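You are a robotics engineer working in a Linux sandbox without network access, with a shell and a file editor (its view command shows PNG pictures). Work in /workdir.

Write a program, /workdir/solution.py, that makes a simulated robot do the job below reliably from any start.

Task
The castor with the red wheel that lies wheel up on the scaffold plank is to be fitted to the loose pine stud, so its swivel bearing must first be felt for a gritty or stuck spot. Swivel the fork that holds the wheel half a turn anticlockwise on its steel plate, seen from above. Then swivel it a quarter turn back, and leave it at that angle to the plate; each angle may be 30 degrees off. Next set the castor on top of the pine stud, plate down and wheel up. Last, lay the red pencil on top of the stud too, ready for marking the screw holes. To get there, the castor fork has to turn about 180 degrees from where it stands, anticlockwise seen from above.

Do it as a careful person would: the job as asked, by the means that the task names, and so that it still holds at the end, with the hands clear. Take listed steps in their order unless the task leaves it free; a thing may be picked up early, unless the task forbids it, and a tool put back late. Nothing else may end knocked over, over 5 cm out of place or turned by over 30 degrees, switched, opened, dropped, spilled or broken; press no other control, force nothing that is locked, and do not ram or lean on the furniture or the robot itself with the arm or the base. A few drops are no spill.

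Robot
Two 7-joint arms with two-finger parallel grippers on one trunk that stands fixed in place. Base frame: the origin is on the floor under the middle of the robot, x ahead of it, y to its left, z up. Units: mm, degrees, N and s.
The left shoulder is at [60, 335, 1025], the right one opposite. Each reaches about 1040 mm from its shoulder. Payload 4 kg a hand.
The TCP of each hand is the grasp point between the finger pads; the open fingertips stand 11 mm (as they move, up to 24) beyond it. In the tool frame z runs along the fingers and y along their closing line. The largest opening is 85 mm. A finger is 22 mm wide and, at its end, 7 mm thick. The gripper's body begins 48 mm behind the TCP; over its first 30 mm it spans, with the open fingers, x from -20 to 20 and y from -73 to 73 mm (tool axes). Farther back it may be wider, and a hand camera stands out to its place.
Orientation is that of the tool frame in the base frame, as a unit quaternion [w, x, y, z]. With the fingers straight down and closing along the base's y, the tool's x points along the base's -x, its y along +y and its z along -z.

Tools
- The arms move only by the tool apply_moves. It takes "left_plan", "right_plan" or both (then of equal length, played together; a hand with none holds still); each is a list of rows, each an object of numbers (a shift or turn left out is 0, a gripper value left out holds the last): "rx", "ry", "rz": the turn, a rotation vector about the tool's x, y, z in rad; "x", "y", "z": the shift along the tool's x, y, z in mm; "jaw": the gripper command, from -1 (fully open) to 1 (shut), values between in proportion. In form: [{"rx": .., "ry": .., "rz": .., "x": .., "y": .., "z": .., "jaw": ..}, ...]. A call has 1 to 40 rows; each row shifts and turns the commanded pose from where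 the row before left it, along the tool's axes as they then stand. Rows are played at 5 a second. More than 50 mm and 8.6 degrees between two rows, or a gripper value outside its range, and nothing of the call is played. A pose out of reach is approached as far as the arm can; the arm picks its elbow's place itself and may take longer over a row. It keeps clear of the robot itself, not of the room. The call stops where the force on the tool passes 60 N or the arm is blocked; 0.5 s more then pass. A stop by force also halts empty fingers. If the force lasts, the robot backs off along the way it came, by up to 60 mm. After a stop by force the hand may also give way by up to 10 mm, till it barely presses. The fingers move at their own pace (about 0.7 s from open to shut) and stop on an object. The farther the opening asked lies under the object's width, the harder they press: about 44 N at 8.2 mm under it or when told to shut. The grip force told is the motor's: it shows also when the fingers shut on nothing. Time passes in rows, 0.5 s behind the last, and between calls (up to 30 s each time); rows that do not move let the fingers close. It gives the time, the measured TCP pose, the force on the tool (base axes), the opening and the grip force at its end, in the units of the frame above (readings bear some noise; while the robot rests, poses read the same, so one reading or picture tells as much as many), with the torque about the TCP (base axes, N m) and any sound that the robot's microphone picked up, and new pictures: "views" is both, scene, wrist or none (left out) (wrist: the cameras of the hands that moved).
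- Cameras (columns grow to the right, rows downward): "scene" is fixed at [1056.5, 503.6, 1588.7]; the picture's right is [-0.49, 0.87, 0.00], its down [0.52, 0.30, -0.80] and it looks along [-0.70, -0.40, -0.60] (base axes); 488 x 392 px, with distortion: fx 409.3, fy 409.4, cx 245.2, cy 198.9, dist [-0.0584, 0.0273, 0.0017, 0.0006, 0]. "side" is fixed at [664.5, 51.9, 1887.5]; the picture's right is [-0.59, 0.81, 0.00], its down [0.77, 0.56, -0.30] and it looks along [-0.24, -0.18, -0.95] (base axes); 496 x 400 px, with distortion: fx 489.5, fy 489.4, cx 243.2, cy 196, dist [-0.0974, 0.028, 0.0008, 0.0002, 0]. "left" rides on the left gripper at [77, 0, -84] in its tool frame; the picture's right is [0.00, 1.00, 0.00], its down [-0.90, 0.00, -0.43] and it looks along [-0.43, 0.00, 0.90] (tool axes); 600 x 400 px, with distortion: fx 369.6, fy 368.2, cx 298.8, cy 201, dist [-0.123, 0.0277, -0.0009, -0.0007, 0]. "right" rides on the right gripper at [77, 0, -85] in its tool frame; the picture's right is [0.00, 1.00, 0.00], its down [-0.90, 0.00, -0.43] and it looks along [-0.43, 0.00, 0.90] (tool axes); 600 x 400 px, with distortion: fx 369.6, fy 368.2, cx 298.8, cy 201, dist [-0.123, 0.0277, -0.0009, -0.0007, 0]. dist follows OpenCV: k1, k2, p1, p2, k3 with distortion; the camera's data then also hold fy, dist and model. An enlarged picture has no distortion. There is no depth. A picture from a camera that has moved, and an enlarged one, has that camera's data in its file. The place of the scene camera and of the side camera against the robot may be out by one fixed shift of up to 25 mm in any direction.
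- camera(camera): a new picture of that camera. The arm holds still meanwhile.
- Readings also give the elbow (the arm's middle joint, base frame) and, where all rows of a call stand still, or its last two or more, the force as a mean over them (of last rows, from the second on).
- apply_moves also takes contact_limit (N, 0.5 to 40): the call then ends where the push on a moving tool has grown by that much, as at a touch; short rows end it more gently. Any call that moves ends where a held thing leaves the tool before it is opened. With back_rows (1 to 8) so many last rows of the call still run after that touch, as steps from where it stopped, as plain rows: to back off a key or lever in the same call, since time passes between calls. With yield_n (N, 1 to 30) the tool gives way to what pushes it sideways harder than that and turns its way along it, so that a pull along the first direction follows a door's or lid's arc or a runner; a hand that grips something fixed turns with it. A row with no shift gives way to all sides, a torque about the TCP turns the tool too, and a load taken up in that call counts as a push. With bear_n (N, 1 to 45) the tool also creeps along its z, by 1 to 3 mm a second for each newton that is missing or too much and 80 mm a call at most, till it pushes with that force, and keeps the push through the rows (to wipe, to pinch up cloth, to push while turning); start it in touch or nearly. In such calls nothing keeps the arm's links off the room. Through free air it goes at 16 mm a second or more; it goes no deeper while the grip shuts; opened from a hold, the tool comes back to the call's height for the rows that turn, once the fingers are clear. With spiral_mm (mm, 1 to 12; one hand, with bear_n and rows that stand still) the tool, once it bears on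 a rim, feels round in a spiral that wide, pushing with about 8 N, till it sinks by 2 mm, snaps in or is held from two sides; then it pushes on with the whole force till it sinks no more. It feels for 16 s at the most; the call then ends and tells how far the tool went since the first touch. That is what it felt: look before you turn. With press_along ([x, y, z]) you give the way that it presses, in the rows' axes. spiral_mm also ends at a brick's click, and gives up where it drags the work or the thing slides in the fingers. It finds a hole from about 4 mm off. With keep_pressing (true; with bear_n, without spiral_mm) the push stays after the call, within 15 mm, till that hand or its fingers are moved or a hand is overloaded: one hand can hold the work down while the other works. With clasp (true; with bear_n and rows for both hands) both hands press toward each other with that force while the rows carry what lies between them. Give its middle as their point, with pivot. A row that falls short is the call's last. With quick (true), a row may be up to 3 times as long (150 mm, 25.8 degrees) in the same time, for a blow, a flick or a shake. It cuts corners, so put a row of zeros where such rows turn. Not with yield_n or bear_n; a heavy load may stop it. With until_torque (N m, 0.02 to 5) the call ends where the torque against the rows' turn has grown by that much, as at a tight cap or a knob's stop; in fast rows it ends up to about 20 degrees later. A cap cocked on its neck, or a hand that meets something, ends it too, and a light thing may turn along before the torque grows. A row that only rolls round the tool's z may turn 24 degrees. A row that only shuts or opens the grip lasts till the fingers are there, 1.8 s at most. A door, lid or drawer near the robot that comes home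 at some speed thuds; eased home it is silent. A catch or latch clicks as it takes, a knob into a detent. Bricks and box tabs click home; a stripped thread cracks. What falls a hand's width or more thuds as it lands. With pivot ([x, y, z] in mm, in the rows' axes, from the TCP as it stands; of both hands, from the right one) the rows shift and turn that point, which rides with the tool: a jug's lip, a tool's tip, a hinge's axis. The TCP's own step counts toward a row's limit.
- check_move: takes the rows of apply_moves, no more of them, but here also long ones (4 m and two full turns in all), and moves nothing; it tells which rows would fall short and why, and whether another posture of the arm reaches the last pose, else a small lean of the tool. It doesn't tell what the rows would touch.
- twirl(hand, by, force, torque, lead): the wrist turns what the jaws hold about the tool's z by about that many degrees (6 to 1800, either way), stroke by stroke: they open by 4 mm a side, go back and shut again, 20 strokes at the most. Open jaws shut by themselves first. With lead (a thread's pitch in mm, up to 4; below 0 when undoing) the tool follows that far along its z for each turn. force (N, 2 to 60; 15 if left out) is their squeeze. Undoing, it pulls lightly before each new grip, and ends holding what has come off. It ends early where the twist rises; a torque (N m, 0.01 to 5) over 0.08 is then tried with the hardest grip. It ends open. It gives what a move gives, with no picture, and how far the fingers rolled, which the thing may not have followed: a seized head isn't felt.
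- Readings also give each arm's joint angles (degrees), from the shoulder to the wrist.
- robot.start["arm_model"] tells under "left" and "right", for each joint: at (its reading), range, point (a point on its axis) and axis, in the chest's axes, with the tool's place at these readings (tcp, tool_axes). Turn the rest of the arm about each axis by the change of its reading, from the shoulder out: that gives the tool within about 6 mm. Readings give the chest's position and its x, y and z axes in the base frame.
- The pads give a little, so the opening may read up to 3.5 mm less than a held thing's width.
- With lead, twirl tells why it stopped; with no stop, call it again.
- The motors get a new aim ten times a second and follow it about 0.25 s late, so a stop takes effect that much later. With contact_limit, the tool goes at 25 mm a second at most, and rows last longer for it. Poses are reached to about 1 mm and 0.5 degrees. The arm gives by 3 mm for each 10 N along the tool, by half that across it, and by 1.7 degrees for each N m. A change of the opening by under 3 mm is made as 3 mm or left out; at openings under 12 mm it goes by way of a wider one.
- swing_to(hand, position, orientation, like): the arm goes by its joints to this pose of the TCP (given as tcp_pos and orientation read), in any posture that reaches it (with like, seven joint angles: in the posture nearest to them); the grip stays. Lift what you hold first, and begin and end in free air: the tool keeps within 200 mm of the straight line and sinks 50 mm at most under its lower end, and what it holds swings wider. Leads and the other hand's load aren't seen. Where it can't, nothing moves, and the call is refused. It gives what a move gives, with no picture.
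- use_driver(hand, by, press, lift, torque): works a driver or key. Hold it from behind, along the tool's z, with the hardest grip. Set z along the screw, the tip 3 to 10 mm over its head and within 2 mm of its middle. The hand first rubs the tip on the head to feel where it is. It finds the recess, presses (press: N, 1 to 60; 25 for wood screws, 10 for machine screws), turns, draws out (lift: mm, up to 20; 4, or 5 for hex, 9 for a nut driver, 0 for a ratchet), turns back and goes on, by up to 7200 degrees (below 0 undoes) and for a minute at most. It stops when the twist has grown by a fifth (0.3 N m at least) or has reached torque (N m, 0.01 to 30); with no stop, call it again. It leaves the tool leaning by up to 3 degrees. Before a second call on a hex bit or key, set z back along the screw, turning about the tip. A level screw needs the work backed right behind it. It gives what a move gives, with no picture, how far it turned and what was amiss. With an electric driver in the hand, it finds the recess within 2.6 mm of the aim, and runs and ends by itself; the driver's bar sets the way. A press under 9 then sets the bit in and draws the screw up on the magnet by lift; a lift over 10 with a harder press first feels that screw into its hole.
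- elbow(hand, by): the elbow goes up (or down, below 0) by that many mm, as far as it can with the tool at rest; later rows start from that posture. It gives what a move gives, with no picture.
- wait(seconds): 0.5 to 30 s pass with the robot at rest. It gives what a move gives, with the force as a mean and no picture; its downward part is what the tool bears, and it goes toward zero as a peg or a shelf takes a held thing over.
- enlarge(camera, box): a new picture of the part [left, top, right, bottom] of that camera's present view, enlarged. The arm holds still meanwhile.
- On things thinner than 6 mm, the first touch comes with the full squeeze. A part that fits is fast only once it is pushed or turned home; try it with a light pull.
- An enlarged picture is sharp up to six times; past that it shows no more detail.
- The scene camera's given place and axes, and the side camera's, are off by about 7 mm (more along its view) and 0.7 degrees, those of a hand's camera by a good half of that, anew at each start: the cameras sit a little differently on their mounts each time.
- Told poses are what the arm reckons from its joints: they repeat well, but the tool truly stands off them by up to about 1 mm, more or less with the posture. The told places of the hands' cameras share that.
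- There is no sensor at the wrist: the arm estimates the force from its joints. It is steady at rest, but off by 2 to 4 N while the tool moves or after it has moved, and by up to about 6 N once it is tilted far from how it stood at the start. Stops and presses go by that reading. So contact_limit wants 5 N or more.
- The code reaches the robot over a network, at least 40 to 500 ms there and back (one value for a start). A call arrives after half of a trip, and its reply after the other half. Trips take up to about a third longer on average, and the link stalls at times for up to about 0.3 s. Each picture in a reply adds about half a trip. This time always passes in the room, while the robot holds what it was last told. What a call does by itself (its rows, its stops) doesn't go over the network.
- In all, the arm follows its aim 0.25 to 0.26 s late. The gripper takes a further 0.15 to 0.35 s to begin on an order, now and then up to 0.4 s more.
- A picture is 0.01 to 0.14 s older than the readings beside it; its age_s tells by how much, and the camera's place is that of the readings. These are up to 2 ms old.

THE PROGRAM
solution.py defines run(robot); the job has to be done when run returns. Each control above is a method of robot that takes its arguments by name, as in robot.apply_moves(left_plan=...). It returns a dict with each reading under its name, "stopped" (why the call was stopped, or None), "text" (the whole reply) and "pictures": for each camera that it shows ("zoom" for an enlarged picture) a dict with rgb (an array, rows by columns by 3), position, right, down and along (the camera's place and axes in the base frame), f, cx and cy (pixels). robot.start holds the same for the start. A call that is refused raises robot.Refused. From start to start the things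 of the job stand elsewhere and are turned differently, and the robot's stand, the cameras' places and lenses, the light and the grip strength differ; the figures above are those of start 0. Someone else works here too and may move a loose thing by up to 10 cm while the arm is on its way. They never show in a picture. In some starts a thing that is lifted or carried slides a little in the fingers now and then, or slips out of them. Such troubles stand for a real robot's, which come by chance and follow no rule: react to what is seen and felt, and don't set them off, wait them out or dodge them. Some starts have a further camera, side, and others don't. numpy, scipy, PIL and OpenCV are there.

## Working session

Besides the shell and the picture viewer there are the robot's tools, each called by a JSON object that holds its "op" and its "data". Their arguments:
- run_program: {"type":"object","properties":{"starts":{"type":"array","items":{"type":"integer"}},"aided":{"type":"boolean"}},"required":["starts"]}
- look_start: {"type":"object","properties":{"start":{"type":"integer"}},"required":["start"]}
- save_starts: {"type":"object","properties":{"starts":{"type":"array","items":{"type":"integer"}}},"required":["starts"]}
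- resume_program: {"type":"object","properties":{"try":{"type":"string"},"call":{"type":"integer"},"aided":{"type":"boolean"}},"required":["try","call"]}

Start 0 reads:
time: 0.0
left_tcp_pos: [480.8, 551.1, 1058.2]
left_orientation: [0.0, 0.0, 1.0, 0.0]
left_force: [0.0, 0.0, 0.0]
left_wrist_torque: [0.0, 0.0, 0.0]
left_width: 85.2
left_finger_force: 0.1
left_joint angles: [-3.6, 25.4, 39.3, 76.3, -15.8, 83.8, -138.2]
left_elbow: [243.1, 348.0, 1403.2]
right_tcp_pos: [446.5, -310.0, 1081.4]
right_orientation: [0.0, 0.0, 1.0, 0.001]
right_force: [0.0, 0.0, 0.0]
right_wrist_torque: [0.0, 0.0, 0.0]
right_width: 85.2
right_finger_force: 0.1
right_joint angles: [-47.1, 26.8, -77.1, 86.6, 26.0, 87.3, 150.1]
right_elbow: [177.1, -471.9, 1403.0]
chest position: [0.2, -0.1, 1024.8]
chest axes: [[1.0, -0.0004, 0.0], [0.0004, 1.0, 0.0], [0.0, 0.0, 1.0]]
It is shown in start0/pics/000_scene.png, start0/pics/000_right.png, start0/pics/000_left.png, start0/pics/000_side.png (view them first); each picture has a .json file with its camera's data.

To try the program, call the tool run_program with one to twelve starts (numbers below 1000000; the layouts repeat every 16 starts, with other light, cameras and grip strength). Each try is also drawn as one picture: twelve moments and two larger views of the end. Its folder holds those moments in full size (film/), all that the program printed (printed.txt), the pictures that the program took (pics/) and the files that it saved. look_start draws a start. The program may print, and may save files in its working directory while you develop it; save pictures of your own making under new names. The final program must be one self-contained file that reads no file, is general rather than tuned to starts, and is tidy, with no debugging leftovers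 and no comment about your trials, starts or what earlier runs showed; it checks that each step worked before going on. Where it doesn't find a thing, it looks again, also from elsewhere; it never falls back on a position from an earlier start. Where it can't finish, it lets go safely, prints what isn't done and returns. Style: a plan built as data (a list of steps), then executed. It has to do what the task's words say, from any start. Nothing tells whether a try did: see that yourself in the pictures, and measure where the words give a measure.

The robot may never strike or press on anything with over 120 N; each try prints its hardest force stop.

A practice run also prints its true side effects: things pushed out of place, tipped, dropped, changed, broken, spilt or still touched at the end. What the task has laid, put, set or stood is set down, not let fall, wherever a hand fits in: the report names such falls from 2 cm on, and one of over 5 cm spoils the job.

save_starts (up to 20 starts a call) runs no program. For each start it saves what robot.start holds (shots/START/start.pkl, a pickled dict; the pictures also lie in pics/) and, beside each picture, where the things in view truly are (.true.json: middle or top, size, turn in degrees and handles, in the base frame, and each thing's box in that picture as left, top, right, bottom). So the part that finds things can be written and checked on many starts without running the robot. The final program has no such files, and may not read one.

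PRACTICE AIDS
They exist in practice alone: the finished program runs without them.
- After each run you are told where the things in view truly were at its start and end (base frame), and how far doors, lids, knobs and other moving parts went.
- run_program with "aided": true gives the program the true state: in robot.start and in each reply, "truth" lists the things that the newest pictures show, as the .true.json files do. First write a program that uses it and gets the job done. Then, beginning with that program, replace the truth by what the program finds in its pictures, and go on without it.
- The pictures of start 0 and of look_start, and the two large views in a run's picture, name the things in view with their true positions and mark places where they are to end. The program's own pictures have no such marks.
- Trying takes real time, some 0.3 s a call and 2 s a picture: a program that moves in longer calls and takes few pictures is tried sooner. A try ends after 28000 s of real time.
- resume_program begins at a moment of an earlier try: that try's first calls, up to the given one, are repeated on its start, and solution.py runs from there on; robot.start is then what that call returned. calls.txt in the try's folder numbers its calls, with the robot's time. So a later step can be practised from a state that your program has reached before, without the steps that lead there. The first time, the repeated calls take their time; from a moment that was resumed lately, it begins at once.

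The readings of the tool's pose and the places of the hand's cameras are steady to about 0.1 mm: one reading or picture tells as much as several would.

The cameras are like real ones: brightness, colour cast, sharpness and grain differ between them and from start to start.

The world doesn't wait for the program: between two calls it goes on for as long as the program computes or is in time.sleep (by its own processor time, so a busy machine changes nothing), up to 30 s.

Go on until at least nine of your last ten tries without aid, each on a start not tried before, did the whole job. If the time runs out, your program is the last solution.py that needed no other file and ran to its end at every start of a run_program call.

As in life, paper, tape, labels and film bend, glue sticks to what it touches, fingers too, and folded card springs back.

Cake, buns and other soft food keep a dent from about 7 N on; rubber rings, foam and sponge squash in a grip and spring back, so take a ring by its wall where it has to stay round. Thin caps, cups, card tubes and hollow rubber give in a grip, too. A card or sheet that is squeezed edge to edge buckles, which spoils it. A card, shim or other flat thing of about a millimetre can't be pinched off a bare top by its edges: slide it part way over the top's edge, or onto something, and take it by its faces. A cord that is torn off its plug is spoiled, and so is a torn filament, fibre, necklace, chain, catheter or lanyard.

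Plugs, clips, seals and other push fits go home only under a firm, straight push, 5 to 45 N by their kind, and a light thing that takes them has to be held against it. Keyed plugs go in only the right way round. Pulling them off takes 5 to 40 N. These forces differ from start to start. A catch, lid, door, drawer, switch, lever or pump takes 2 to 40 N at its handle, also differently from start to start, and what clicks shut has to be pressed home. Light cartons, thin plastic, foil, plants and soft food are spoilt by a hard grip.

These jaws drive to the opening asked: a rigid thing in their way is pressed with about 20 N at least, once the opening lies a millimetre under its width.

```bash
cd /workdir; ls -laR . | head -100; cat start0/pics/*.json; nproc; free -g; python3 -V; python3 -c "import cv2, scipy, numpy; print(cv2.__version__, scipy.__version__, numpy.__version__)"
```

```text
.:
total 16
drwxr-xr-x  4 agent agent 4096 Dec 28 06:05 .
drwxr-xr-x 22 root  root  4096 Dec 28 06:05 ..
drwxr-xr-x  2 agent agent 4096 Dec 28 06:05 pics
drwxr-xr-x  3 agent agent 4096 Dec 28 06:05 start0

./pics:
total 8
drwxr-xr-x 2 agent agent 4096 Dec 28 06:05 .
drwxr-xr-x 4 agent agent 4096 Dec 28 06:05 ..

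./start0:
total 12
drwxr-xr-x 3 agent agent 4096 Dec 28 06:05 .
drwxr-xr-x 4 agent agent 4096 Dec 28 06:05 ..
drwxr-xr-x 2 agent agent 4096 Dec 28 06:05 pics

./start0/pics:
total 1232
drwxr-xr-x 2 agent agent   4096 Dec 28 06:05 .
drwxr-xr-x 3 agent agent   4096 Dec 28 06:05 ..
-rw-r--r-- 1 agent agent    272 Jan  1  1970 000_left.json
-rw-r--r-- 1 agent agent 291926 Jan  1  1970 000_left.png
-rw-r--r-- 1 agent agent    273 Jan  1  1970 000_right.json
-rw-r--r-- 1 agent agent 287487 Jan  1  1970 000_right.png
-rw-r--r-- 1 agent agent    275 Jan  1  1970 000_scene.json
-rw-r--r-- 1 agent agent 328438 Jan  1  1970 000_scene.png
-rw-r--r-- 1 agent agent    272 Jan  1  1970 000_side.json
-rw-r--r-- 1 agent agent 318114 Jan  1  1970 000_side.png
{"position": [404.4, 551.9, 1142.8], "right": [-0.0003, 1.0, -0.0006], "down": [0.902, 0.0005, 0.4317], "along": [0.4317, -0.0004, -0.902], "f": 369.6, "cx": 298.8, "cy": 201.0, "fy": 368.2, "dist": [-0.123, 0.0277, -0.0009, -0.0007, 0], "model": "radial", "age_s": 0.112}{"position": [370.3, -308.8, 1165.5], "right": [-0.0004, 1.0, 0.0006], "down": [0.9022, 0.0002, 0.4313], "along": [0.4313, 0.0008, -0.9022], "f": 369.6, "cx": 298.8, "cy": 201.0, "fy": 368.2, "dist": [-0.123, 0.0277, -0.0009, -0.0007, 0], "model": "radial", "age_s": 0.104}{"position": [1056.5, 503.6, 1588.7], "right": [-0.4937, 0.8696, 0.0], "down": [0.5208, 0.2957, -0.8009], "along": [-0.6964, -0.3954, -0.5988], "f": 409.3, "cx": 245.2, "cy": 198.9, "fy": 409.4, "dist": [-0.0584, 0.0273, 0.0017, 0.0006, 0], "model": "radial", "age_s": 0.113}{"position": [664.5, 51.9, 1887.5], "right": [-0.5921, 0.8059, 0.0], "down": [0.7689, 0.5649, -0.2994], "along": [-0.2413, -0.1773, -0.9541], "f": 489.5, "cx": 243.2, "cy": 196.0, "fy": 489.4, "dist": [-0.0974, 0.028, 0.0008, 0.0002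, 0], "model": "radial", "age_s": 0.104}2
               total        used        free      shared  buff/cache   available
Mem:               3           0           3           0           0           3
Swap:              0           0           0
Python 3.13.15
4.12.0 1.16.1 2.3.5
```

View /workdir/start0/pics/000_scene.png

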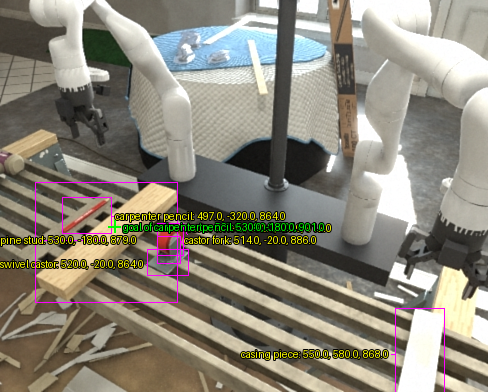

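View /workdir/start0/pics/000_right.png

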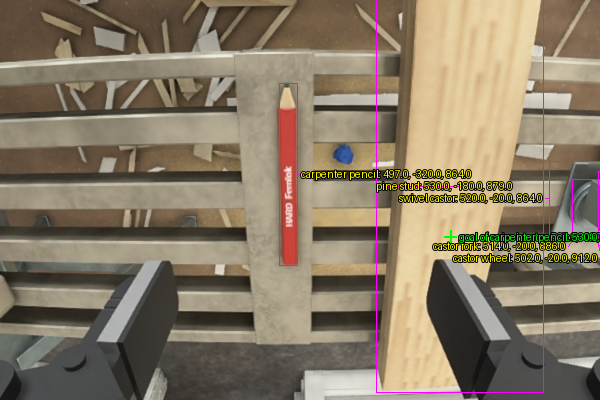

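View /workdir/start0/pics/000_left.png

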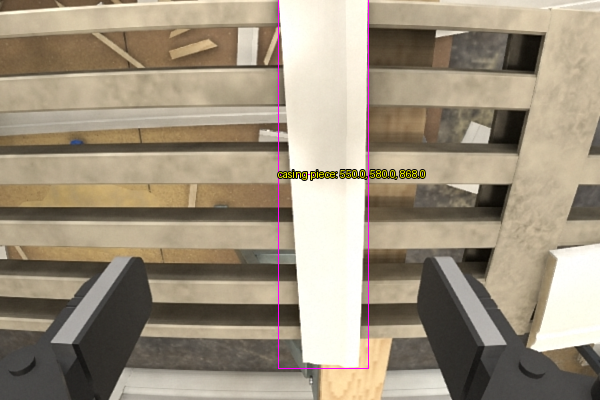

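View /workdir/start0/pics/000_side.png

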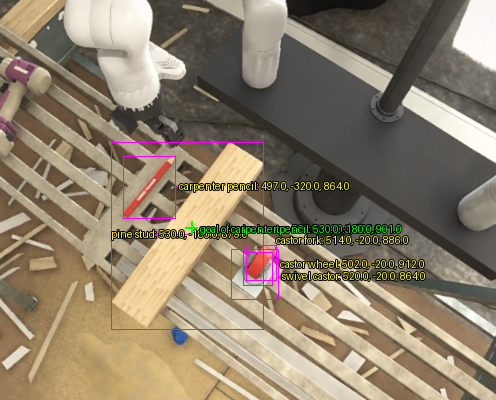

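{"op": "save_starts", "data": {"starts": [0,1,2,3,4,5,6,7,8,9,10,11,12,13,14,15]}}

```text
shots/0: start.pkl, pics/000_scene.true.json, pics/000_right.true.json, pics/000_left.true.json, pics/000_side.true.json
shots/1: start.pkl, pics/000_scene.true.json, pics/000_right.true.json, pics/000_left.true.json, pics/000_side.true.json
shots/2: start.pkl, pics/000_scene.true.json, pics/000_right.true.json, pics/000_left.true.json, pics/000_side.true.json
shots/3: start.pkl, pics/000_scene.true.json, pics/000_right.true.json, pics/000_left.true.json, pics/000_side.true.json
shots/4: start.pkl, pics/000_scene.true.json, pics/000_right.true.json, pics/000_left.true.json, pics/000_side.true.json
shots/5: start.pkl, pics/000_scene.true.json, pics/000_right.true.json, pics/000_left.true.json, pics/000_side.true.json
shots/6: start.pkl, pics/000_scene.true.json, pics/000_right.true.json, pics/000_left.true.json, pics/000_side.true.json
shots/7: start.pkl, pics/000_scene.true.json, pics/000_right.true.json, pics/000_left.true.json, pics/000_side.true.json
shots/8: start.pkl, pics/000_scene.true.json, pics/000_right.true.json, pics/000_left.true.json, pics/000_side.true.json
shots/9: start.pkl, pics/000_scene.true.json, pics/000_right.true.json, pics/000_left.true.json, pics/000_side.true.json
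shots/10: start.pkl, pics/000_scene.true.json, pics/000_right.true.json, pics/000_left.true.json, pics/000_side.true.json
shots/11: start.pkl, pics/000_scene.true.json, pics/000_right.true.json, pics/000_left.true.json, pics/000_side.true.json
shots/12: start.pkl, pics/000_scene.true.json, pics/000_right.true.json, pics/000_left.true.json, pics/000_side.true.json
shots/13: start.pkl, pics/000_scene.true.json, pics/000_right.true.json, pics/000_left.true.json, pics/000_side.true.json
shots/14: start.pkl, pics/000_scene.true.json, pics/000_right.true.json, pics/000_left.true.json, pics/000_side.true.json
shots/15: start.pkl, pics/000_scene.true.json, pics/000_right.true.json, pics/000_left.true.json, pics/000_side.true.json
```

```bash
cd /workdir; ls shots/0 shots/0/pics; for c in scene right left side; do cat shots/0/pics/000_$c.true.json; echo; done; python3 -c "
import pickle
d=pickle.load(open('shots/0/start.pkl','rb'))
for k,v in d.items():
    if k=='pictures':
        for c,p in v.items():
            print(c,{a:(b if a!='rgb' else b.shape) for a,b in p.items()})
    else: print(k,repr(v))
"
```

```text
shots/0:
pics
start.pkl

shots/0/pics:
000_left.json
000_left.png
000_left.true.json
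000_right.json
000_right.png
000_right.true.json
000_scene.json
000_scene.png
000_scene.true.json
000_side.json
000_side.png
000_side.true.json
{"time_s": 0.0, "things": [{"name": "castor fork", "centre": [514.0, -20.0, 886.0], "moves": "turns", "axis": [0.0, 0.0, 1.0], "pivot": [520.0, -20.0, 871.0], "now": -0.0, "shut_open": [0.0, 360.0], "box": [157, 236, 180, 263]}, {"name": "swivel castor", "centre": [520.0, -20.0, 864.0], "size": [84.0, 64.0, 10.0], "yaw": 180.0, "tilt": 0, "foot_top_z": [859.0, 869.0], "box": [147, 249, 188, 275]}, {"name": "pine stud", "centre": [530.0, -180.0, 879.0], "size": [420.0, 89.0, 38.0], "yaw": -178.0, "tilt": 0, "foot_top_z": [860.0, 898.0], "box": [35, 182, 177, 302]}, {"name": "carpenter pencil", "centre": [497.0, -320.0, 864.0], "size": [175.0, 14.0, 7.0], "yaw": 180.0, "tilt": 0, "foot_top_z": [860.0, 867.0], "box": [62, 197, 111, 233]}, {"name": "casing piece", "centre": [550.0, 580.0, 868.0], "size": [350.0, 57.0, 17.0], "yaw": -177.0, "tilt": 0, "foot_top_z": [860.0, 877.0], "box": [395, 308, 444, 402]}, {"name": "castor wheel", "centre": [502.0, -20.0, 912.0], "moves": "turns", "axis": [0.0, -1.0, 0.0], "pivot": [502.0, -20.0, 912.0], "now": -0.0, "shut_open": [0.0, 360.0], "box": [157, 223, 183, 255]}]}
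{"time_s": 0.0, "things": [{"name": "castor fork", "centre": [514.0, -20.0, 886.0], "moves": "turns", "axis": [0.0, 0.0, 1.0], "pivot": [520.0, -20.0, 871.0], "now": -0.0, "shut_open": [0.0, 360.0], "box": [572, 179, 614, 240]}, {"name": "swivel castor", "centre": [520.0, -20.0, 864.0], "size": [84.0, 64.0, 10.0], "yaw": 180.0, "tilt": 0, "foot_top_z": [859.0, 869.0], "box": [549, 161, 613, 239]}, {"name": "pine stud", "centre": [530.0, -180.0, 879.0], "size": [420.0, 89.0, 38.0], "yaw": -178.0, "tilt": 0, "foot_top_z": [860.0, 898.0], "box": [376, -15, 543, 392]}, {"name": "carpenter pencil", "centre": [497.0, -320.0, 864.0], "size": [175.0, 14.0, 7.0], "yaw": 180.0, "tilt": 0, "foot_top_z": [860.0, 867.0], "box": [279, 83, 297, 265]}, {"name": "casing piece", "centre": [550.0, 580.0, 868.0], "size": [350.0, 57.0, 17.0], "yaw": -177.0, "tilt": 0, "foot_top_z": [860.0, 877.0]}, {"name": "castor wheel", "centre": [502.0, -20.0, 912.0], "moves": "turns", "axis": [0.0, -1.0, 0.0], "pivot": [502.0, -20.0, 912.0], "now": -0.0, "shut_open": [0.0, 360.0], "box": [598, 171, 614, 245]}]}
{"time_s": 0.0, "things": [{"name": "castor fork", "centre": [514.0, -20.0, 886.0], "moves": "turns", "axis": [0.0, 0.0, 1.0], "pivot": [520.0, -20.0, 871.0], "now": -0.0, "shut_open": [0.0, 360.0]}, {"name": "swivel castor", "centre": [520.0, -20.0, 864.0], "size": [84.0, 64.0, 10.0], "yaw": 180.0, "tilt": 0, "foot_top_z": [859.0, 869.0]}, {"name": "pine stud", "centre": [530.0, -180.0, 879.0], "size": [420.0, 89.0, 38.0], "yaw": -178.0, "tilt": 0, "foot_top_z": [860.0, 898.0]}, {"name": "carpenter pencil", "centre": [497.0, -320.0, 864.0], "size": [175.0, 14.0, 7.0], "yaw": 180.0, "tilt": 0, "foot_top_z": [860.0, 867.0]}, {"name": "casing piece", "centre": [550.0, 580.0, 868.0], "size": [350.0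, 57.0, 17.0], "yaw": -177.0, "tilt": 0, "foot_top_z": [860.0, 877.0], "box": [278, -17, 368, 368]}, {"name": "castor wheel", "centre": [502.0, -20.0, 912.0], "moves": "turns", "axis": [0.0, -1.0, 0.0], "pivot": [502.0, -20.0, 912.0], "now": -0.0, "shut_open": [0.0, 360.0]}]}
{"time_s": 0.0, "things": [{"name": "castor fork", "centre": [514.0, -20.0, 886.0], "moves": "turns", "axis": [0.0, 0.0, 1.0], "pivot": [520.0, -20.0, 871.0], "now": -0.0, "shut_open": [0.0, 360.0], "box": [243, 252, 272, 285]}, {"name": "swivel castor", "centre": [520.0, -20.0, 864.0], "size": [84.0, 64.0, 10.0], "yaw": 180.0, "tilt": 0, "foot_top_z": [859.0, 869.0], "box": [231, 249, 278, 299]}, {"name": "pine stud", "centre": [530.0, -180.0, 879.0], "size": [420.0, 89.0, 38.0], "yaw": -178.0, "tilt": 0, "foot_top_z": [860.0, 898.0], "box": [111, 142, 263, 329]}, {"name": "carpenter pencil", "centre": [497.0, -320.0, 864.0], "size": [175.0, 14.0, 7.0], "yaw": 180.0, "tilt": 0, "foot_top_z": [860.0, 867.0], "box": [123, 156, 175, 218]}, {"name": "casing piece", "centre": [550.0, 580.0, 868.0], "size": [350.0, 57.0, 17.0], "yaw": -177.0, "tilt": 0, "foot_top_z": [860.0, 877.0]}, {"name": "castor wheel", "centre": [502.0, -20.0, 912.0], "moves": "turns", "axis": [0.0, -1.0, 0.0], "pivot": [502.0, -20.0, 912.0], "now": -0.0, "shut_open": [0.0, 360.0], "box": [246, 245, 276, 280]}]}
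stopped None
text 'time: 0.0\nleft_tcp_pos: [480.8, 551.1, 1058.2]\nleft_orientation: [0.0, 0.0, 1.0, 0.0]\nleft_force: [0.0, 0.0, 0.0]\nleft_wrist_torque: [0.0, 0.0, 0.0]\nleft_width: 85.2\nleft_finger_force: 0.1\nleft_joint angles: [-3.6, 25.4, 39.3, 76.3, -15.8, 83.8, -138.2]\nleft_elbow: [243.1, 348.0, 1403.2]\nright_tcp_pos: [446.5, -310.0, 1081.4]\nright_orientation: [0.0, 0.0, 1.0, 0.001]\nright_force: [0.0, 0.0, 0.0]\nright_wrist_torque: [0.0, 0.0, 0.0]\nright_width: 85.2\nright_finger_force: 0.1\nright_joint angles: [-47.1, 26.8, -77.1, 86.6, 26.0, 87.3, 150.1]\nright_elbow: [177.1, -471.9, 1403.0]\nchest position: [0.2, -0.1, 1024.8]\nchest axes: [[1.0, -0.0004, 0.0], [0.0004, 1.0, 0.0], [0.0, 0.0, 1.0]]'
time 0.0
left_tcp_pos [480.8, 551.1, 1058.2]
left_orientation [0.0, 0.0, 1.0, 0.0]
left_force [0.0, 0.0, 0.0]
left_wrist_torque [0.0, 0.0, 0.0]
left_width 85.2
left_finger_force 0.1
left_joint angles [-3.6, 25.4, 39.3, 76.3, -15.8, 83.8, -138.2]
left_elbow [243.1, 348.0, 1403.2]
right_tcp_pos [446.5, -310.0, 1081.4]
right_orientation [0.0, 0.0, 1.0, 0.001]
right_force [0.0, 0.0, 0.0]
right_wrist_torque [0.0, 0.0, 0.0]
right_width 85.2
right_finger_force 0.1
right_joint angles [-47.1, 26.8, -77.1, 86.6, 26.0, 87.3, 150.1]
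right_elbow [177.1, -471.9, 1403.0]
chest position [0.2, -0.1, 1024.8]
chest axes [[1.0, -0.0004, 0.0], [0.0004, 1.0, 0.0], [0.0, 0.0, 1.0]]
scene {'position': array([1056.5,  503.6, 1588.7]), 'right': array([-0.4937,  0.8696,  0.    ]), 'down': array([ 0.5208,  0.2957, -0.8009]), 'along': array([-0.6964, -0.3954, -0.5988]), 'f': 409.3, 'cx': 245.2, 'cy': 198.9, 'fy': 409.4, 'dist': array([-0.0584,  0.0273,  0.0017,  0.0006,  0.    ]), 'model': 'radial', 'age_s': 0.113, 'rgb': (392, 488, 3)}
right {'position': array([ 370.3, -308.8, 1165.5]), 'right': array([-4.e-04,  1.e+00,  6.e-04]), 'down': array([9.022e-01, 2.000e-04, 4.313e-01]), 'along': array([ 4.313e-01,  8.000e-04, -9.022e-01]), 'f': 369.6, 'cx': 298.8, 'cy': 201.0, 'fy': 368.2, 'dist': array([-0.123 ,  0.0277, -0.0009, -0.0007,  0.    ]), 'model': 'radial', 'age_s': 0.104, 'rgb': (400, 600, 3)}
left {'position': array([ 404.4,  551.9, 1142.8]), 'right': array([-3.e-04,  1.e+00, -6.e-04]), 'down': array([9.020e-01, 5.000e-04, 4.317e-01]), 'along': array([ 4.317e-01, -4.000e-04, -9.020e-01]), 'f': 369.6, 'cx': 298.8, 'cy': 201.0, 'fy': 368.2, 'dist': array([-0.123 ,  0.0277, -0.0009, -0.0007,  0.    ]), 'model': 'radial', 'age_s': 0.112, 'rgb': (400, 600, 3)}
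side {'position': array([ 664.5,   51.9, 1887.5]), 'right': array([-0.5921,  0.8059,  0.    ]), 'down': array([ 0.7689,  0.5649, -0.2994]), 'along': array([-0.2413, -0.1773, -0.9541]), 'f': 489.5, 'cx': 243.2, 'cy': 196.0, 'fy': 489.4, 'dist': array([-0.0974,  0.028 ,  0.0008,  0.0002,  0.    ]), 'model': 'radial', 'age_s': 0.104, 'rgb': (400, 496, 3)}
arm_model {'left': {'at': [-3.56, 25.36, 39.27, 76.28, -15.82, 83.81, -138.24], 'range': [[-175.0, 175.0], [-126.0, 126.0], [-175.0, 175.0], [2.0, 145.0], [-175.0, 175.0], [-117.0, 117.0], [-175.0, 175.0]], 'point': [[60.0, 330.0, -128.4], [59.7, 335.4, 0.0], [149.2, 347.3, 190.1], [243.1, 348.2, 378.5], [401.6, 481.5, 354.3], [480.3, 551.5, 342.8], [480.4, 551.4, 175.4]], 'axis': [[0.0, 0.0, -1.0], [-0.062, 0.9981, 0.0], [0.4275, 0.0266, 0.9036], [-0.6189, 0.7372, 0.2711], [0.7416, 0.6622, -0.1079], [-0.666, 0.7459, 0.0001], [-0.0001, 0.0, -1.0]], 'slides': [False, False, False, False, False, False, False], 'tcp': [480.4, 551.4, 33.3], 'tool_axes': [[-1.0, -0.0001, 0.0001], [-0.0001, 1.0, 0.0], [-0.0001, 0.0, -1.0]]}, 'right': {'at': [-47.09, 26.76, -77.13, 86.62, 26.02, 87.27, 150.12], 'range': [[-175.0, 175.0], [-126.0, 126.0], [-175.0, 175.0], [2.0, 145.0], [-175.0, 175.0], [-117.0, 117.0], [-175.0, 175.0]], 'point': [[60.0, -330.0, -128.4], [56.1, -333.7, 0.0], [115.9, -407.4, 187.8], [177.7, -471.8, 378.5], [355.4, -363.0, 371.4], [447.1, -310.1, 366.3], [446.9, -309.8, 198.9]], 'axis': [[0.0, 0.0, 1.0], [0.7325, 0.6808, 0.0], [-0.3066, 0.3299, -0.8929], [-0.4294, 0.7892, 0.439], [-0.8661, -0.4976, 0.0475], [-0.4982, 0.8671, 0.001], [0.0004, -0.0009, 1.0]], 'slides': [False, False, False, False, False, False, False], 'tcp': [446.9, -309.7, 56.8], 'tool_axes': [[-1.0, 0.0001, 0.0004], [0.0001, 1.0, 0.0009], [-0.0004,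 0.0009, -1.0]]}}
```

```bash
cd /workdir; cat > tools_list.py <<'E'
import json,pickle,glob,sys
for s in map(int,sys.argv[1:]):
    d=pickle.load(open(f'shots/{s}/start.pkl','rb'))
    th={}
    for f in glob.glob(f'shots/{s}/pics/*.true.json'):
        for t in json.load(open(f))['things']:
            th.setdefault(t['name'],t)
    print('==',s,'L',d['left_tcp_pos'],'R',d['right_tcp_pos'],'chest',d['chest position'],list(d['pictures']), 'scene',d['pictures']['scene']['position'],d['pictures']['scene']['rgb'].shape,d['pictures']['left']['rgb'].shape,d['pictures']['left']['f'])
    for n in sorted(th):
        t=th[n]
        print('   ',n,{k:v for k,v in t.items() if k not in('name','box','moves','shut_open')})
E
python3 tools_list.py $(seq 0 15)
python3 - <<'E'
from PIL import Image
for name in ['scene','side']:
    W=Image.new('RGB',(4*500,4*400))
    for s in range(16):
        try:
            im=Image.open(f'/workdir/shots/{s}/pics/000_{name}.png'); W.paste(im,((s%4)*500,(s//4)*400))
        except Exception as e: print(s,e)
    W.save(f'/tmp/all_{name}.png')
E
```

```text
== 0 L [480.8, 551.1, 1058.2] R [446.5, -310.0, 1081.4] chest [0.2, -0.1, 1024.8] ['scene', 'right', 'left', 'side'] scene [1056.5  503.6 1588.7] (392, 488, 3) (400, 600, 3) 369.6
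    carpenter pencil {'centre': [497.0, -320.0, 864.0], 'size': [175.0, 14.0, 7.0], 'yaw': 180.0, 'tilt': 0, 'foot_top_z': [860.0, 867.0]}
    casing piece {'centre': [550.0, 580.0, 868.0], 'size': [350.0, 57.0, 17.0], 'yaw': -177.0, 'tilt': 0, 'foot_top_z': [860.0, 877.0]}
    castor fork {'centre': [514.0, -20.0, 886.0], 'axis': [0.0, 0.0, 1.0], 'pivot': [520.0, -20.0, 871.0], 'now': -0.0}
    castor wheel {'centre': [502.0, -20.0, 912.0], 'axis': [0.0, -1.0, 0.0], 'pivot': [502.0, -20.0, 912.0], 'now': -0.0}
    pine stud {'centre': [530.0, -180.0, 879.0], 'size': [420.0, 89.0, 38.0], 'yaw': -178.0, 'tilt': 0, 'foot_top_z': [860.0, 898.0]}
    swivel castor {'centre': [520.0, -20.0, 864.0], 'size': [84.0, 64.0, 10.0], 'yaw': 180.0, 'tilt': 0, 'foot_top_z': [859.0, 869.0]}
== 1 L [426.0, 171.3, 1064.2] R [415.6, -197.5, 1094.9] chest [-0.2, -0.1, 1024.8] ['scene', 'right', 'left', 'side'] scene [ 499.1 -482.7 1571.9] (392, 488, 3) (400, 600, 3) 369.6
    carpenter pencil {'centre': [645.0, -181.0, 864.0], 'size': [175.0, 14.0, 7.0], 'yaw': 28.0, 'tilt': 0, 'foot_top_z': [860.0, 867.0]}
    castor fork {'centre': [514.0, 130.0, 886.0], 'axis': [0.0, 0.0, 1.0], 'pivot': [520.0, 130.0, 871.0], 'now': -0.0}
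    castor wheel {'centre': [502.0, 130.0, 912.0], 'axis': [0.0, -1.0, 0.0], 'pivot': [502.0, 130.0, 912.0], 'now': -0.0}
    impact driver {'centre': [517.0, -576.0, 891.0], 'size': [112.0, 60.0, 169.0], 'yaw': -80.0, 'tilt': 87, 'foot_top_z': [856.0, 925.0]}
    impact driver direction switch {'centre': [495.0, -580.0, 887.0], 'handles': [[496.0, -580.0, 864.0], [494.0, -580.0, 910.0]], 'axis': [-0.05, 0.0, 1.0], 'now': -0.0}
    pine stud {'centre': [530.0, -30.0, 879.0], 'size': [420.0, 89.0, 38.0], 'yaw': -178.0, 'tilt': 0, 'foot_top_z': [860.0, 898.0]}
    swivel castor {'centre': [520.0, 130.0, 864.0], 'size': [84.0, 64.0, 10.0], 'yaw': 180.0, 'tilt': 0, 'foot_top_z': [859.0, 869.0]}
== 2 L [418.5, 191.2, 1130.9] R [425.7, -174.8, 1069.6] chest [0.0, -0.1, 1024.9] ['scene', 'right', 'left', 'side'] scene [1170.8 -527.4 1635.3] (392, 488, 3) (400, 600, 3) 369.6
    carpenter pencil {'centre': [605.0, -168.0, 864.0], 'size': [175.0, 14.0, 7.0], 'yaw': -177.0, 'tilt': 0, 'foot_top_z': [860.0, 867.0]}
    castor fork {'centre': [514.0, 130.0, 886.0], 'axis': [0.0, 0.0, 1.0], 'pivot': [520.0, 130.0, 871.0], 'now': -0.0}
    castor wheel {'centre': [502.0, 130.0, 912.0], 'axis': [0.0, -1.0, 0.0], 'pivot': [502.0, 130.0, 912.0], 'now': -0.0}
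    impact driver {'centre': [517.0, -575.0, 891.0], 'size': [112.0, 60.0, 169.0], 'yaw': -80.0, 'tilt': 87, 'foot_top_z': [856.0, 925.0]}
    pine stud {'centre': [530.0, -30.0, 879.0], 'size': [420.0, 89.0, 38.0], 'yaw': -178.0, 'tilt': 0, 'foot_top_z': [860.0, 898.0]}
    swivel castor {'centre': [520.0, 130.0, 864.0], 'size': [84.0, 64.0, 10.0], 'yaw': -180.0, 'tilt': 0, 'foot_top_z': [859.0, 869.0]}
== 3 L [439.7, 136.7, 1053.2] R [418.9, -190.1, 1114.5] chest [0.2, -0.1, 1024.7] ['scene', 'right', 'left', 'side'] scene [ 678.6 -617.8 1416.1] (392, 488, 3) (400, 600, 3) 369.6
    carpenter pencil {'centre': [627.0, -219.0, 864.0], 'size': [175.0, 14.0, 7.0], 'yaw': 171.0, 'tilt': 0, 'foot_top_z': [860.0, 867.0]}
    castor fork {'centre': [514.0, 80.0, 886.0], 'axis': [0.0, 0.0, 1.0], 'pivot': [520.0, 80.0, 871.0], 'now': -0.0}
    castor wheel {'centre': [502.0, 80.0, 912.0], 'axis': [0.0, -1.0, 0.0], 'pivot': [502.0, 80.0, 912.0], 'now': -0.0}
    pine stud {'centre': [530.0, -80.0, 879.0], 'size': [420.0, 89.0, 38.0], 'yaw': -178.0, 'tilt': 0, 'foot_top_z': [860.0, 898.0]}
    swivel castor {'centre': [520.0, 80.0, 864.0], 'size': [84.0, 64.0, 10.0], 'yaw': -180.0, 'tilt': 0, 'foot_top_z': [859.0, 869.0]}
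== 4 L [420.4, 186.2, 1101.1] R [463.7, -283.4, 1063.6] chest [-0.1, -0.2, 1024.9] ['scene', 'right', 'left', 'side'] scene [1014.6 -405.2 1362.4] (392, 488, 3) (400, 600, 3) 369.6
    battery pack {'centre': [626.0, -596.0, 896.0], 'size': [112.0, 74.0, 56.0], 'yaw': -80.0, 'tilt': 87, 'foot_top_z': [857.0, 935.0]}
    carpenter pencil {'centre': [570.0, -213.0, 864.0], 'size': [175.0, 14.0, 7.0], 'yaw': 153.0, 'tilt': 0, 'foot_top_z': [860.0, 867.0]}
    castor fork {'centre': [514.0, 80.0, 886.0], 'axis': [0.0, 0.0, 1.0], 'pivot': [520.0, 80.0, 871.0], 'now': -0.0}
    castor wheel {'centre': [502.0, 80.0, 912.0], 'axis': [0.0, -1.0, 0.0], 'pivot': [502.0, 80.0, 912.0], 'now': -0.0}
    impact driver {'centre': [517.0, -626.0, 891.0], 'size': [112.0, 60.0, 169.0], 'yaw': -80.0, 'tilt': 87, 'foot_top_z': [856.0, 925.0]}
    pine stud {'centre': [530.0, -80.0, 879.0], 'size': [420.0, 89.0, 38.0], 'yaw': -178.0, 'tilt': 0, 'foot_top_z': [860.0, 898.0]}
    swivel castor {'centre': [520.0, 80.0, 864.0], 'size': [84.0, 64.0, 10.0], 'yaw': 180.0, 'tilt': 0, 'foot_top_z': [859.0, 869.0]}
== 5 L [443.8, 118.8, 1113.9] R [390.1, -245.5, 1155.0] chest [-0.0, 0.0, 1024.7] ['scene', 'right', 'left', 'side'] scene [1063.  -530.8 1800.7] (392, 488, 3) (400, 600, 3) 369.6
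    carpenter pencil {'centre': [558.0, -229.0, 864.0], 'size': [175.0, 14.0, 7.0], 'yaw': -175.0, 'tilt': 0, 'foot_top_z': [860.0, 867.0]}
    castor fork {'centre': [514.0, 80.0, 886.0], 'axis': [0.0, 0.0, 1.0], 'pivot': [520.0, 80.0, 871.0], 'now': -0.0}
    castor wheel {'centre': [502.0, 80.0, 912.0], 'axis': [0.0, -1.0, 0.0], 'pivot': [502.0, 80.0, 912.0], 'now': -0.0}
    pine stud {'centre': [530.0, -80.0, 879.0], 'size': [420.0, 89.0, 38.0], 'yaw': -178.0, 'tilt': 0, 'foot_top_z': [860.0, 898.0]}
    swivel castor {'centre': [520.0, 80.0, 864.0], 'size': [84.0, 64.0, 10.0], 'yaw': 180.0, 'tilt': 0, 'foot_top_z': [859.0, 869.0]}
== 6 L [426.7, 171.0, 1086.4] R [409.5, -209.3, 1096.2] chest [-0.1, 0.1, 1024.8] ['scene', 'right', 'left', 'side'] scene [ 767.  -595.9 1435.6] (392, 488, 3) (400, 600, 3) 369.6
    carpenter pencil {'centre': [523.0, -234.0, 864.0], 'size': [175.0, 14.0, 7.0], 'yaw': 50.0, 'tilt': 0, 'foot_top_z': [860.0, 867.0]}
    castor fork {'centre': [514.0, 80.0, 886.0], 'axis': [0.0, 0.0, 1.0], 'pivot': [520.0, 80.0, 871.0], 'now': -0.0}
    castor wheel {'centre': [502.0, 80.0, 912.0], 'axis': [0.0, -1.0, 0.0], 'pivot': [502.0, 80.0, 912.0], 'now': -0.0}
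    pine stud {'centre': [530.0, -80.0, 879.0], 'size': [420.0, 89.0, 38.0], 'yaw': -178.0, 'tilt': 0, 'foot_top_z': [860.0, 898.0]}
    swivel castor {'centre': [520.0, 80.0, 864.0], 'size': [84.0, 64.0, 10.0], 'yaw': 180.0, 'tilt': 0, 'foot_top_z': [859.0, 869.0]}
== 7 L [428.7, 165.6, 1134.5] R [412.7, -203.4, 1122.5] chest [-0.1, 0.2, 1024.7] ['scene', 'right', 'left', 'side'] scene [ 903.8 -343.1 1536.2] (392, 488, 3) (400, 600, 3) 369.6
    carpenter pencil {'centre': [619.0, -235.0, 864.0], 'size': [175.0, 14.0, 7.0], 'yaw': -7.0, 'tilt': 0, 'foot_top_z': [860.0, 867.0]}
    castor fork {'centre': [514.0, 80.0, 886.0], 'axis': [0.0, 0.0, 1.0], 'pivot': [520.0, 80.0, 871.0], 'now': -0.0}
    castor wheel {'centre': [502.0, 80.0, 912.0], 'axis': [0.0, -1.0, 0.0], 'pivot': [502.0, 80.0, 912.0], 'now': -0.0}
    pine stud {'centre': [530.0, -80.0, 879.0], 'size': [420.0, 89.0, 38.0], 'yaw': -178.0, 'tilt': 0, 'foot_top_z': [860.0, 898.0]}
    swivel castor {'centre': [520.0, 80.0, 864.0], 'size': [84.0, 64.0, 10.0], 'yaw': -180.0, 'tilt': 0, 'foot_top_z': [859.0, 869.0]}
== 8 L [411.8, 204.3, 1129.5] R [488.9, -237.5, 1057.8] chest [0.0, -0.2, 1024.8] ['scene', 'right', 'left', 'side'] scene [1068.9 -413.  1837.2] (392, 488, 3) (400, 600, 3) 369.6
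    battery pack {'centre': [626.0, -546.0, 896.0], 'size': [112.0, 74.0, 56.0], 'yaw': -80.0, 'tilt': 87, 'foot_top_z': [857.0, 935.0]}
    carpenter pencil {'centre': [503.0, -180.0, 864.0], 'size': [175.0, 14.0, 7.0], 'yaw': -171.0, 'tilt': 0, 'foot_top_z': [860.0, 867.0]}
    castor fork {'centre': [514.0, 130.0, 886.0], 'axis': [0.0, 0.0, 1.0], 'pivot': [520.0, 130.0, 871.0], 'now': -0.0}
    castor wheel {'centre': [502.0, 130.0, 912.0], 'axis': [0.0, -1.0, 0.0], 'pivot': [502.0, 130.0, 912.0], 'now': -0.0}
    impact driver {'centre': [517.0, -576.0, 891.0], 'size': [112.0, 60.0, 169.0], 'yaw': -80.0, 'tilt': 87, 'foot_top_z': [856.0, 925.0]}
    impact driver direction switch {'centre': [495.0, -580.0, 887.0], 'handles': [[496.0, -580.0, 864.0], [494.0, -580.0, 910.0]], 'axis': [-0.05, 0.0, 1.0], 'now': -0.0}
    impact driver trigger {'centre': [517.0, -596.0, 891.0], 'handles': [[519.0, -604.0, 891.0]], 'axis': [-0.18, 0.98, -0.01], 'now': -0.0}
    pine stud {'centre': [530.0, -30.0, 879.0], 'size': [420.0, 89.0, 38.0], 'yaw': -178.0, 'tilt': 0, 'foot_top_z': [860.0, 898.0]}
    swivel castor {'centre': [520.0, 130.0, 864.0], 'size': [84.0, 64.0, 10.0], 'yaw': 180.0, 'tilt': 0, 'foot_top_z': [859.0, 869.0]}
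== 9 L [448.9, 100.3, 1090.4] R [502.1, -206.7, 1047.4] chest [-0.0, -0.0, 1024.6] ['scene', 'right', 'left', 'side'] scene [ 763.  -564.1 1446. ] (392, 488, 3) (400, 600, 3) 369.6
    battery pack {'centre': [626.0, -596.0, 896.0], 'size': [112.0, 74.0, 56.0], 'yaw': -80.0, 'tilt': 87, 'foot_top_z': [857.0, 935.0]}
    carpenter pencil {'centre': [497.0, -220.0, 864.0], 'size': [175.0, 14.0, 7.0], 'yaw': 180.0, 'tilt': 0, 'foot_top_z': [860.0, 867.0]}
    castor fork {'centre': [514.0, 80.0, 886.0], 'axis': [0.0, 0.0, 1.0], 'pivot': [520.0, 80.0, 871.0], 'now': -0.0}
    castor wheel {'centre': [502.0, 80.0, 912.0], 'axis': [0.0, -1.0, 0.0], 'pivot': [502.0, 80.0, 912.0], 'now': -0.0}
    impact driver {'centre': [517.0, -626.0, 891.0], 'size': [112.0, 60.0, 169.0], 'yaw': -80.0, 'tilt': 87, 'foot_top_z': [856.0, 925.0]}
    pine stud {'centre': [530.0, -80.0, 879.0], 'size': [420.0, 89.0, 38.0], 'yaw': -178.0, 'tilt': 0, 'foot_top_z': [860.0, 898.0]}
    swivel castor {'centre': [520.0, 80.0, 864.0], 'size': [84.0, 64.0, 10.0], 'yaw': 180.0, 'tilt': 0, 'foot_top_z': [859.0, 869.0]}
== 10 L [415.7, 196.6, 1089.0] R [425.1, -177.3, 1101.2] chest [-0.1, 0.0, 1024.8] ['scene', 'right', 'left', 'side'] scene [ 920.6 -445.5 1381.3] (392, 488, 3) (400, 600, 3) 369.6
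    carpenter pencil {'centre': [627.0, -160.0, 864.0], 'size': [175.0, 14.0, 7.0], 'yaw': 175.0, 'tilt': 0, 'foot_top_z': [860.0, 867.0]}
    castor fork {'centre': [514.0, 130.0, 886.0], 'axis': [0.0, 0.0, 1.0], 'pivot': [520.0, 130.0, 871.0], 'now': -0.0}
    castor wheel {'centre': [502.0, 130.0, 912.0], 'axis': [0.0, -1.0, 0.0], 'pivot': [502.0, 130.0, 912.0], 'now': -0.0}
    pine stud {'centre': [530.0, -30.0, 879.0], 'size': [420.0, 89.0, 38.0], 'yaw': -178.0, 'tilt': 0, 'foot_top_z': [860.0, 898.0]}
    swivel castor {'centre': [520.0, 130.0, 864.0], 'size': [84.0, 64.0, 10.0], 'yaw': 180.0, 'tilt': 0, 'foot_top_z': [859.0, 869.0]}
== 11 L [425.5, 174.3, 1104.7] R [424.1, -177.6, 1099.9] chest [0.1, 0.2, 1024.8] ['scene', 'right', 'left', 'side'] scene [ 640.  -501.8 1501.4] (392, 488, 3) (400, 600, 3) 369.6
    carpenter pencil {'centre': [580.0, -199.0, 864.0], 'size': [175.0, 14.0, 7.0], 'yaw': 3.0, 'tilt': 0, 'foot_top_z': [860.0, 867.0]}
    castor fork {'centre': [514.0, 80.0, 886.0], 'axis': [0.0, 0.0, 1.0], 'pivot': [520.0, 80.0, 871.0], 'now': -0.0}
    castor wheel {'centre': [502.0, 80.0, 912.0], 'axis': [0.0, -1.0, 0.0], 'pivot': [502.0, 80.0, 912.0], 'now': -0.0}
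    pine stud {'centre': [530.0, -80.0, 879.0], 'size': [420.0, 89.0, 38.0], 'yaw': -178.0, 'tilt': 0, 'foot_top_z': [860.0, 898.0]}
    swivel castor {'centre': [520.0, 80.0, 864.0], 'size': [84.0, 64.0, 10.0], 'yaw': 180.0, 'tilt': 0, 'foot_top_z': [859.0, 869.0]}
== 12 L [442.0, 126.5, 1059.3] R [414.3, -199.4, 1108.5] chest [0.0, -0.0, 1024.9] ['scene', 'right', 'left', 'side'] scene [ 423.4 -626.8 1439.1] (392, 488, 3) (400, 600, 3) 369.6
    carpenter pencil {'centre': [497.0, -220.0, 864.0], 'size': [175.0, 14.0, 7.0], 'yaw': 180.0, 'tilt': 0, 'foot_top_z': [860.0, 867.0]}
    castor fork {'centre': [514.0, 80.0, 886.0], 'axis': [0.0, 0.0, 1.0], 'pivot': [520.0, 80.0, 871.0], 'now': -0.0}
    castor wheel {'centre': [502.0, 80.0, 912.0], 'axis': [0.0, -1.0, 0.0], 'pivot': [502.0, 80.0, 912.0], 'now': -0.0}
    pine stud {'centre': [530.0, -80.0, 879.0], 'size': [420.0, 89.0, 38.0], 'yaw': -178.0, 'tilt': 0, 'foot_top_z': [860.0, 898.0]}
    swivel castor {'centre': [520.0, 80.0, 864.0], 'size': [84.0, 64.0, 10.0], 'yaw': 180.0, 'tilt': 0, 'foot_top_z': [859.0, 869.0]}
== 13 L [424.9, 176.0, 1145.0] R [418.4, -192.0, 1121.3] chest [-0.1, -0.0, 1024.7] ['scene', 'right', 'left', 'side'] scene [ 875.7 -328.5 1539.1] (392, 488, 3) (400, 600, 3) 369.6
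    carpenter pencil {'centre': [518.0, -199.0, 864.0], 'size': [175.0, 14.0, 7.0], 'yaw': 174.0, 'tilt': 0, 'foot_top_z': [860.0, 867.0]}
    castor fork {'centre': [514.0, 80.0, 886.0], 'axis': [0.0, 0.0, 1.0], 'pivot': [520.0, 80.0, 871.0], 'now': -0.0}
    castor wheel {'centre': [502.0, 80.0, 912.0], 'axis': [0.0, -1.0, 0.0], 'pivot': [502.0, 80.0, 912.0], 'now': -0.0}
    pine stud {'centre': [530.0, -80.0, 879.0], 'size': [420.0, 89.0, 38.0], 'yaw': -178.0, 'tilt': 0, 'foot_top_z': [860.0, 898.0]}
    swivel castor {'centre': [520.0, 80.0, 864.0], 'size': [84.0, 64.0, 10.0], 'yaw': 180.0, 'tilt': 0, 'foot_top_z': [859.0, 869.0]}
== 14 L [363.8, 96.3, 1138.5] R [408.3, -212.2, 1139.9] chest [-0.0, 0.1, 1024.6] ['scene', 'right', 'left', 'side'] scene [ 950.5 -398.2 1479.2] (392, 488, 3) (400, 600, 3) 369.6
    carpenter pencil {'centre': [582.0, -223.0, 864.0], 'size': [175.0, 14.0, 7.0], 'yaw': 168.0, 'tilt': 0, 'foot_top_z': [860.0, 867.0]}
    castor fork {'centre': [514.0, 80.0, 886.0], 'axis': [0.0, 0.0, 1.0], 'pivot': [520.0, 80.0, 871.0], 'now': -0.0}
    castor wheel {'centre': [502.0, 80.0, 912.0], 'axis': [0.0, -1.0, 0.0], 'pivot': [502.0, 80.0, 912.0], 'now': -0.0}
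    pine stud {'centre': [530.0, -80.0, 879.0], 'size': [420.0, 89.0, 38.0], 'yaw': -178.0, 'tilt': 0, 'foot_top_z': [860.0, 898.0]}
    swivel castor {'centre': [520.0, 80.0, 864.0], 'size': [84.0, 64.0, 10.0], 'yaw': 180.0, 'tilt': 0, 'foot_top_z': [859.0, 869.0]}
== 15 L [425.7, 174.2, 1115.0] R [415.8, -196.6, 1139.3] chest [0.2, 0.0, 1024.7] ['scene', 'right', 'left', 'side'] scene [ 386.5 -790.8 1798. ] (392, 488, 3) (400, 600, 3) 369.6
    carpenter pencil {'centre': [448.0, -207.0, 864.0], 'size': [175.0, 14.0, 7.0], 'yaw': -148.0, 'tilt': 0, 'foot_top_z': [860.0, 868.0]}
    castor fork {'centre': [514.0, 80.0, 886.0], 'axis': [0.0, 0.0, 1.0], 'pivot': [520.0, 80.0, 871.0], 'now': -0.0}
    castor wheel {'centre': [502.0, 80.0, 912.0], 'axis': [0.0, -1.0, 0.0], 'pivot': [502.0, 80.0, 912.0], 'now': -0.0}
    pine stud {'centre': [530.0, -80.0, 879.0], 'size': [420.0, 89.0, 38.0], 'yaw': -178.0, 'tilt': 0, 'foot_top_z': [860.0, 898.0]}
    swivel castor {'centre': [520.0, 80.0, 864.0], 'size': [84.0, 64.0, 10.0], 'yaw': 180.0, 'tilt': 0, 'foot_top_z': [859.0, 869.0]}
```

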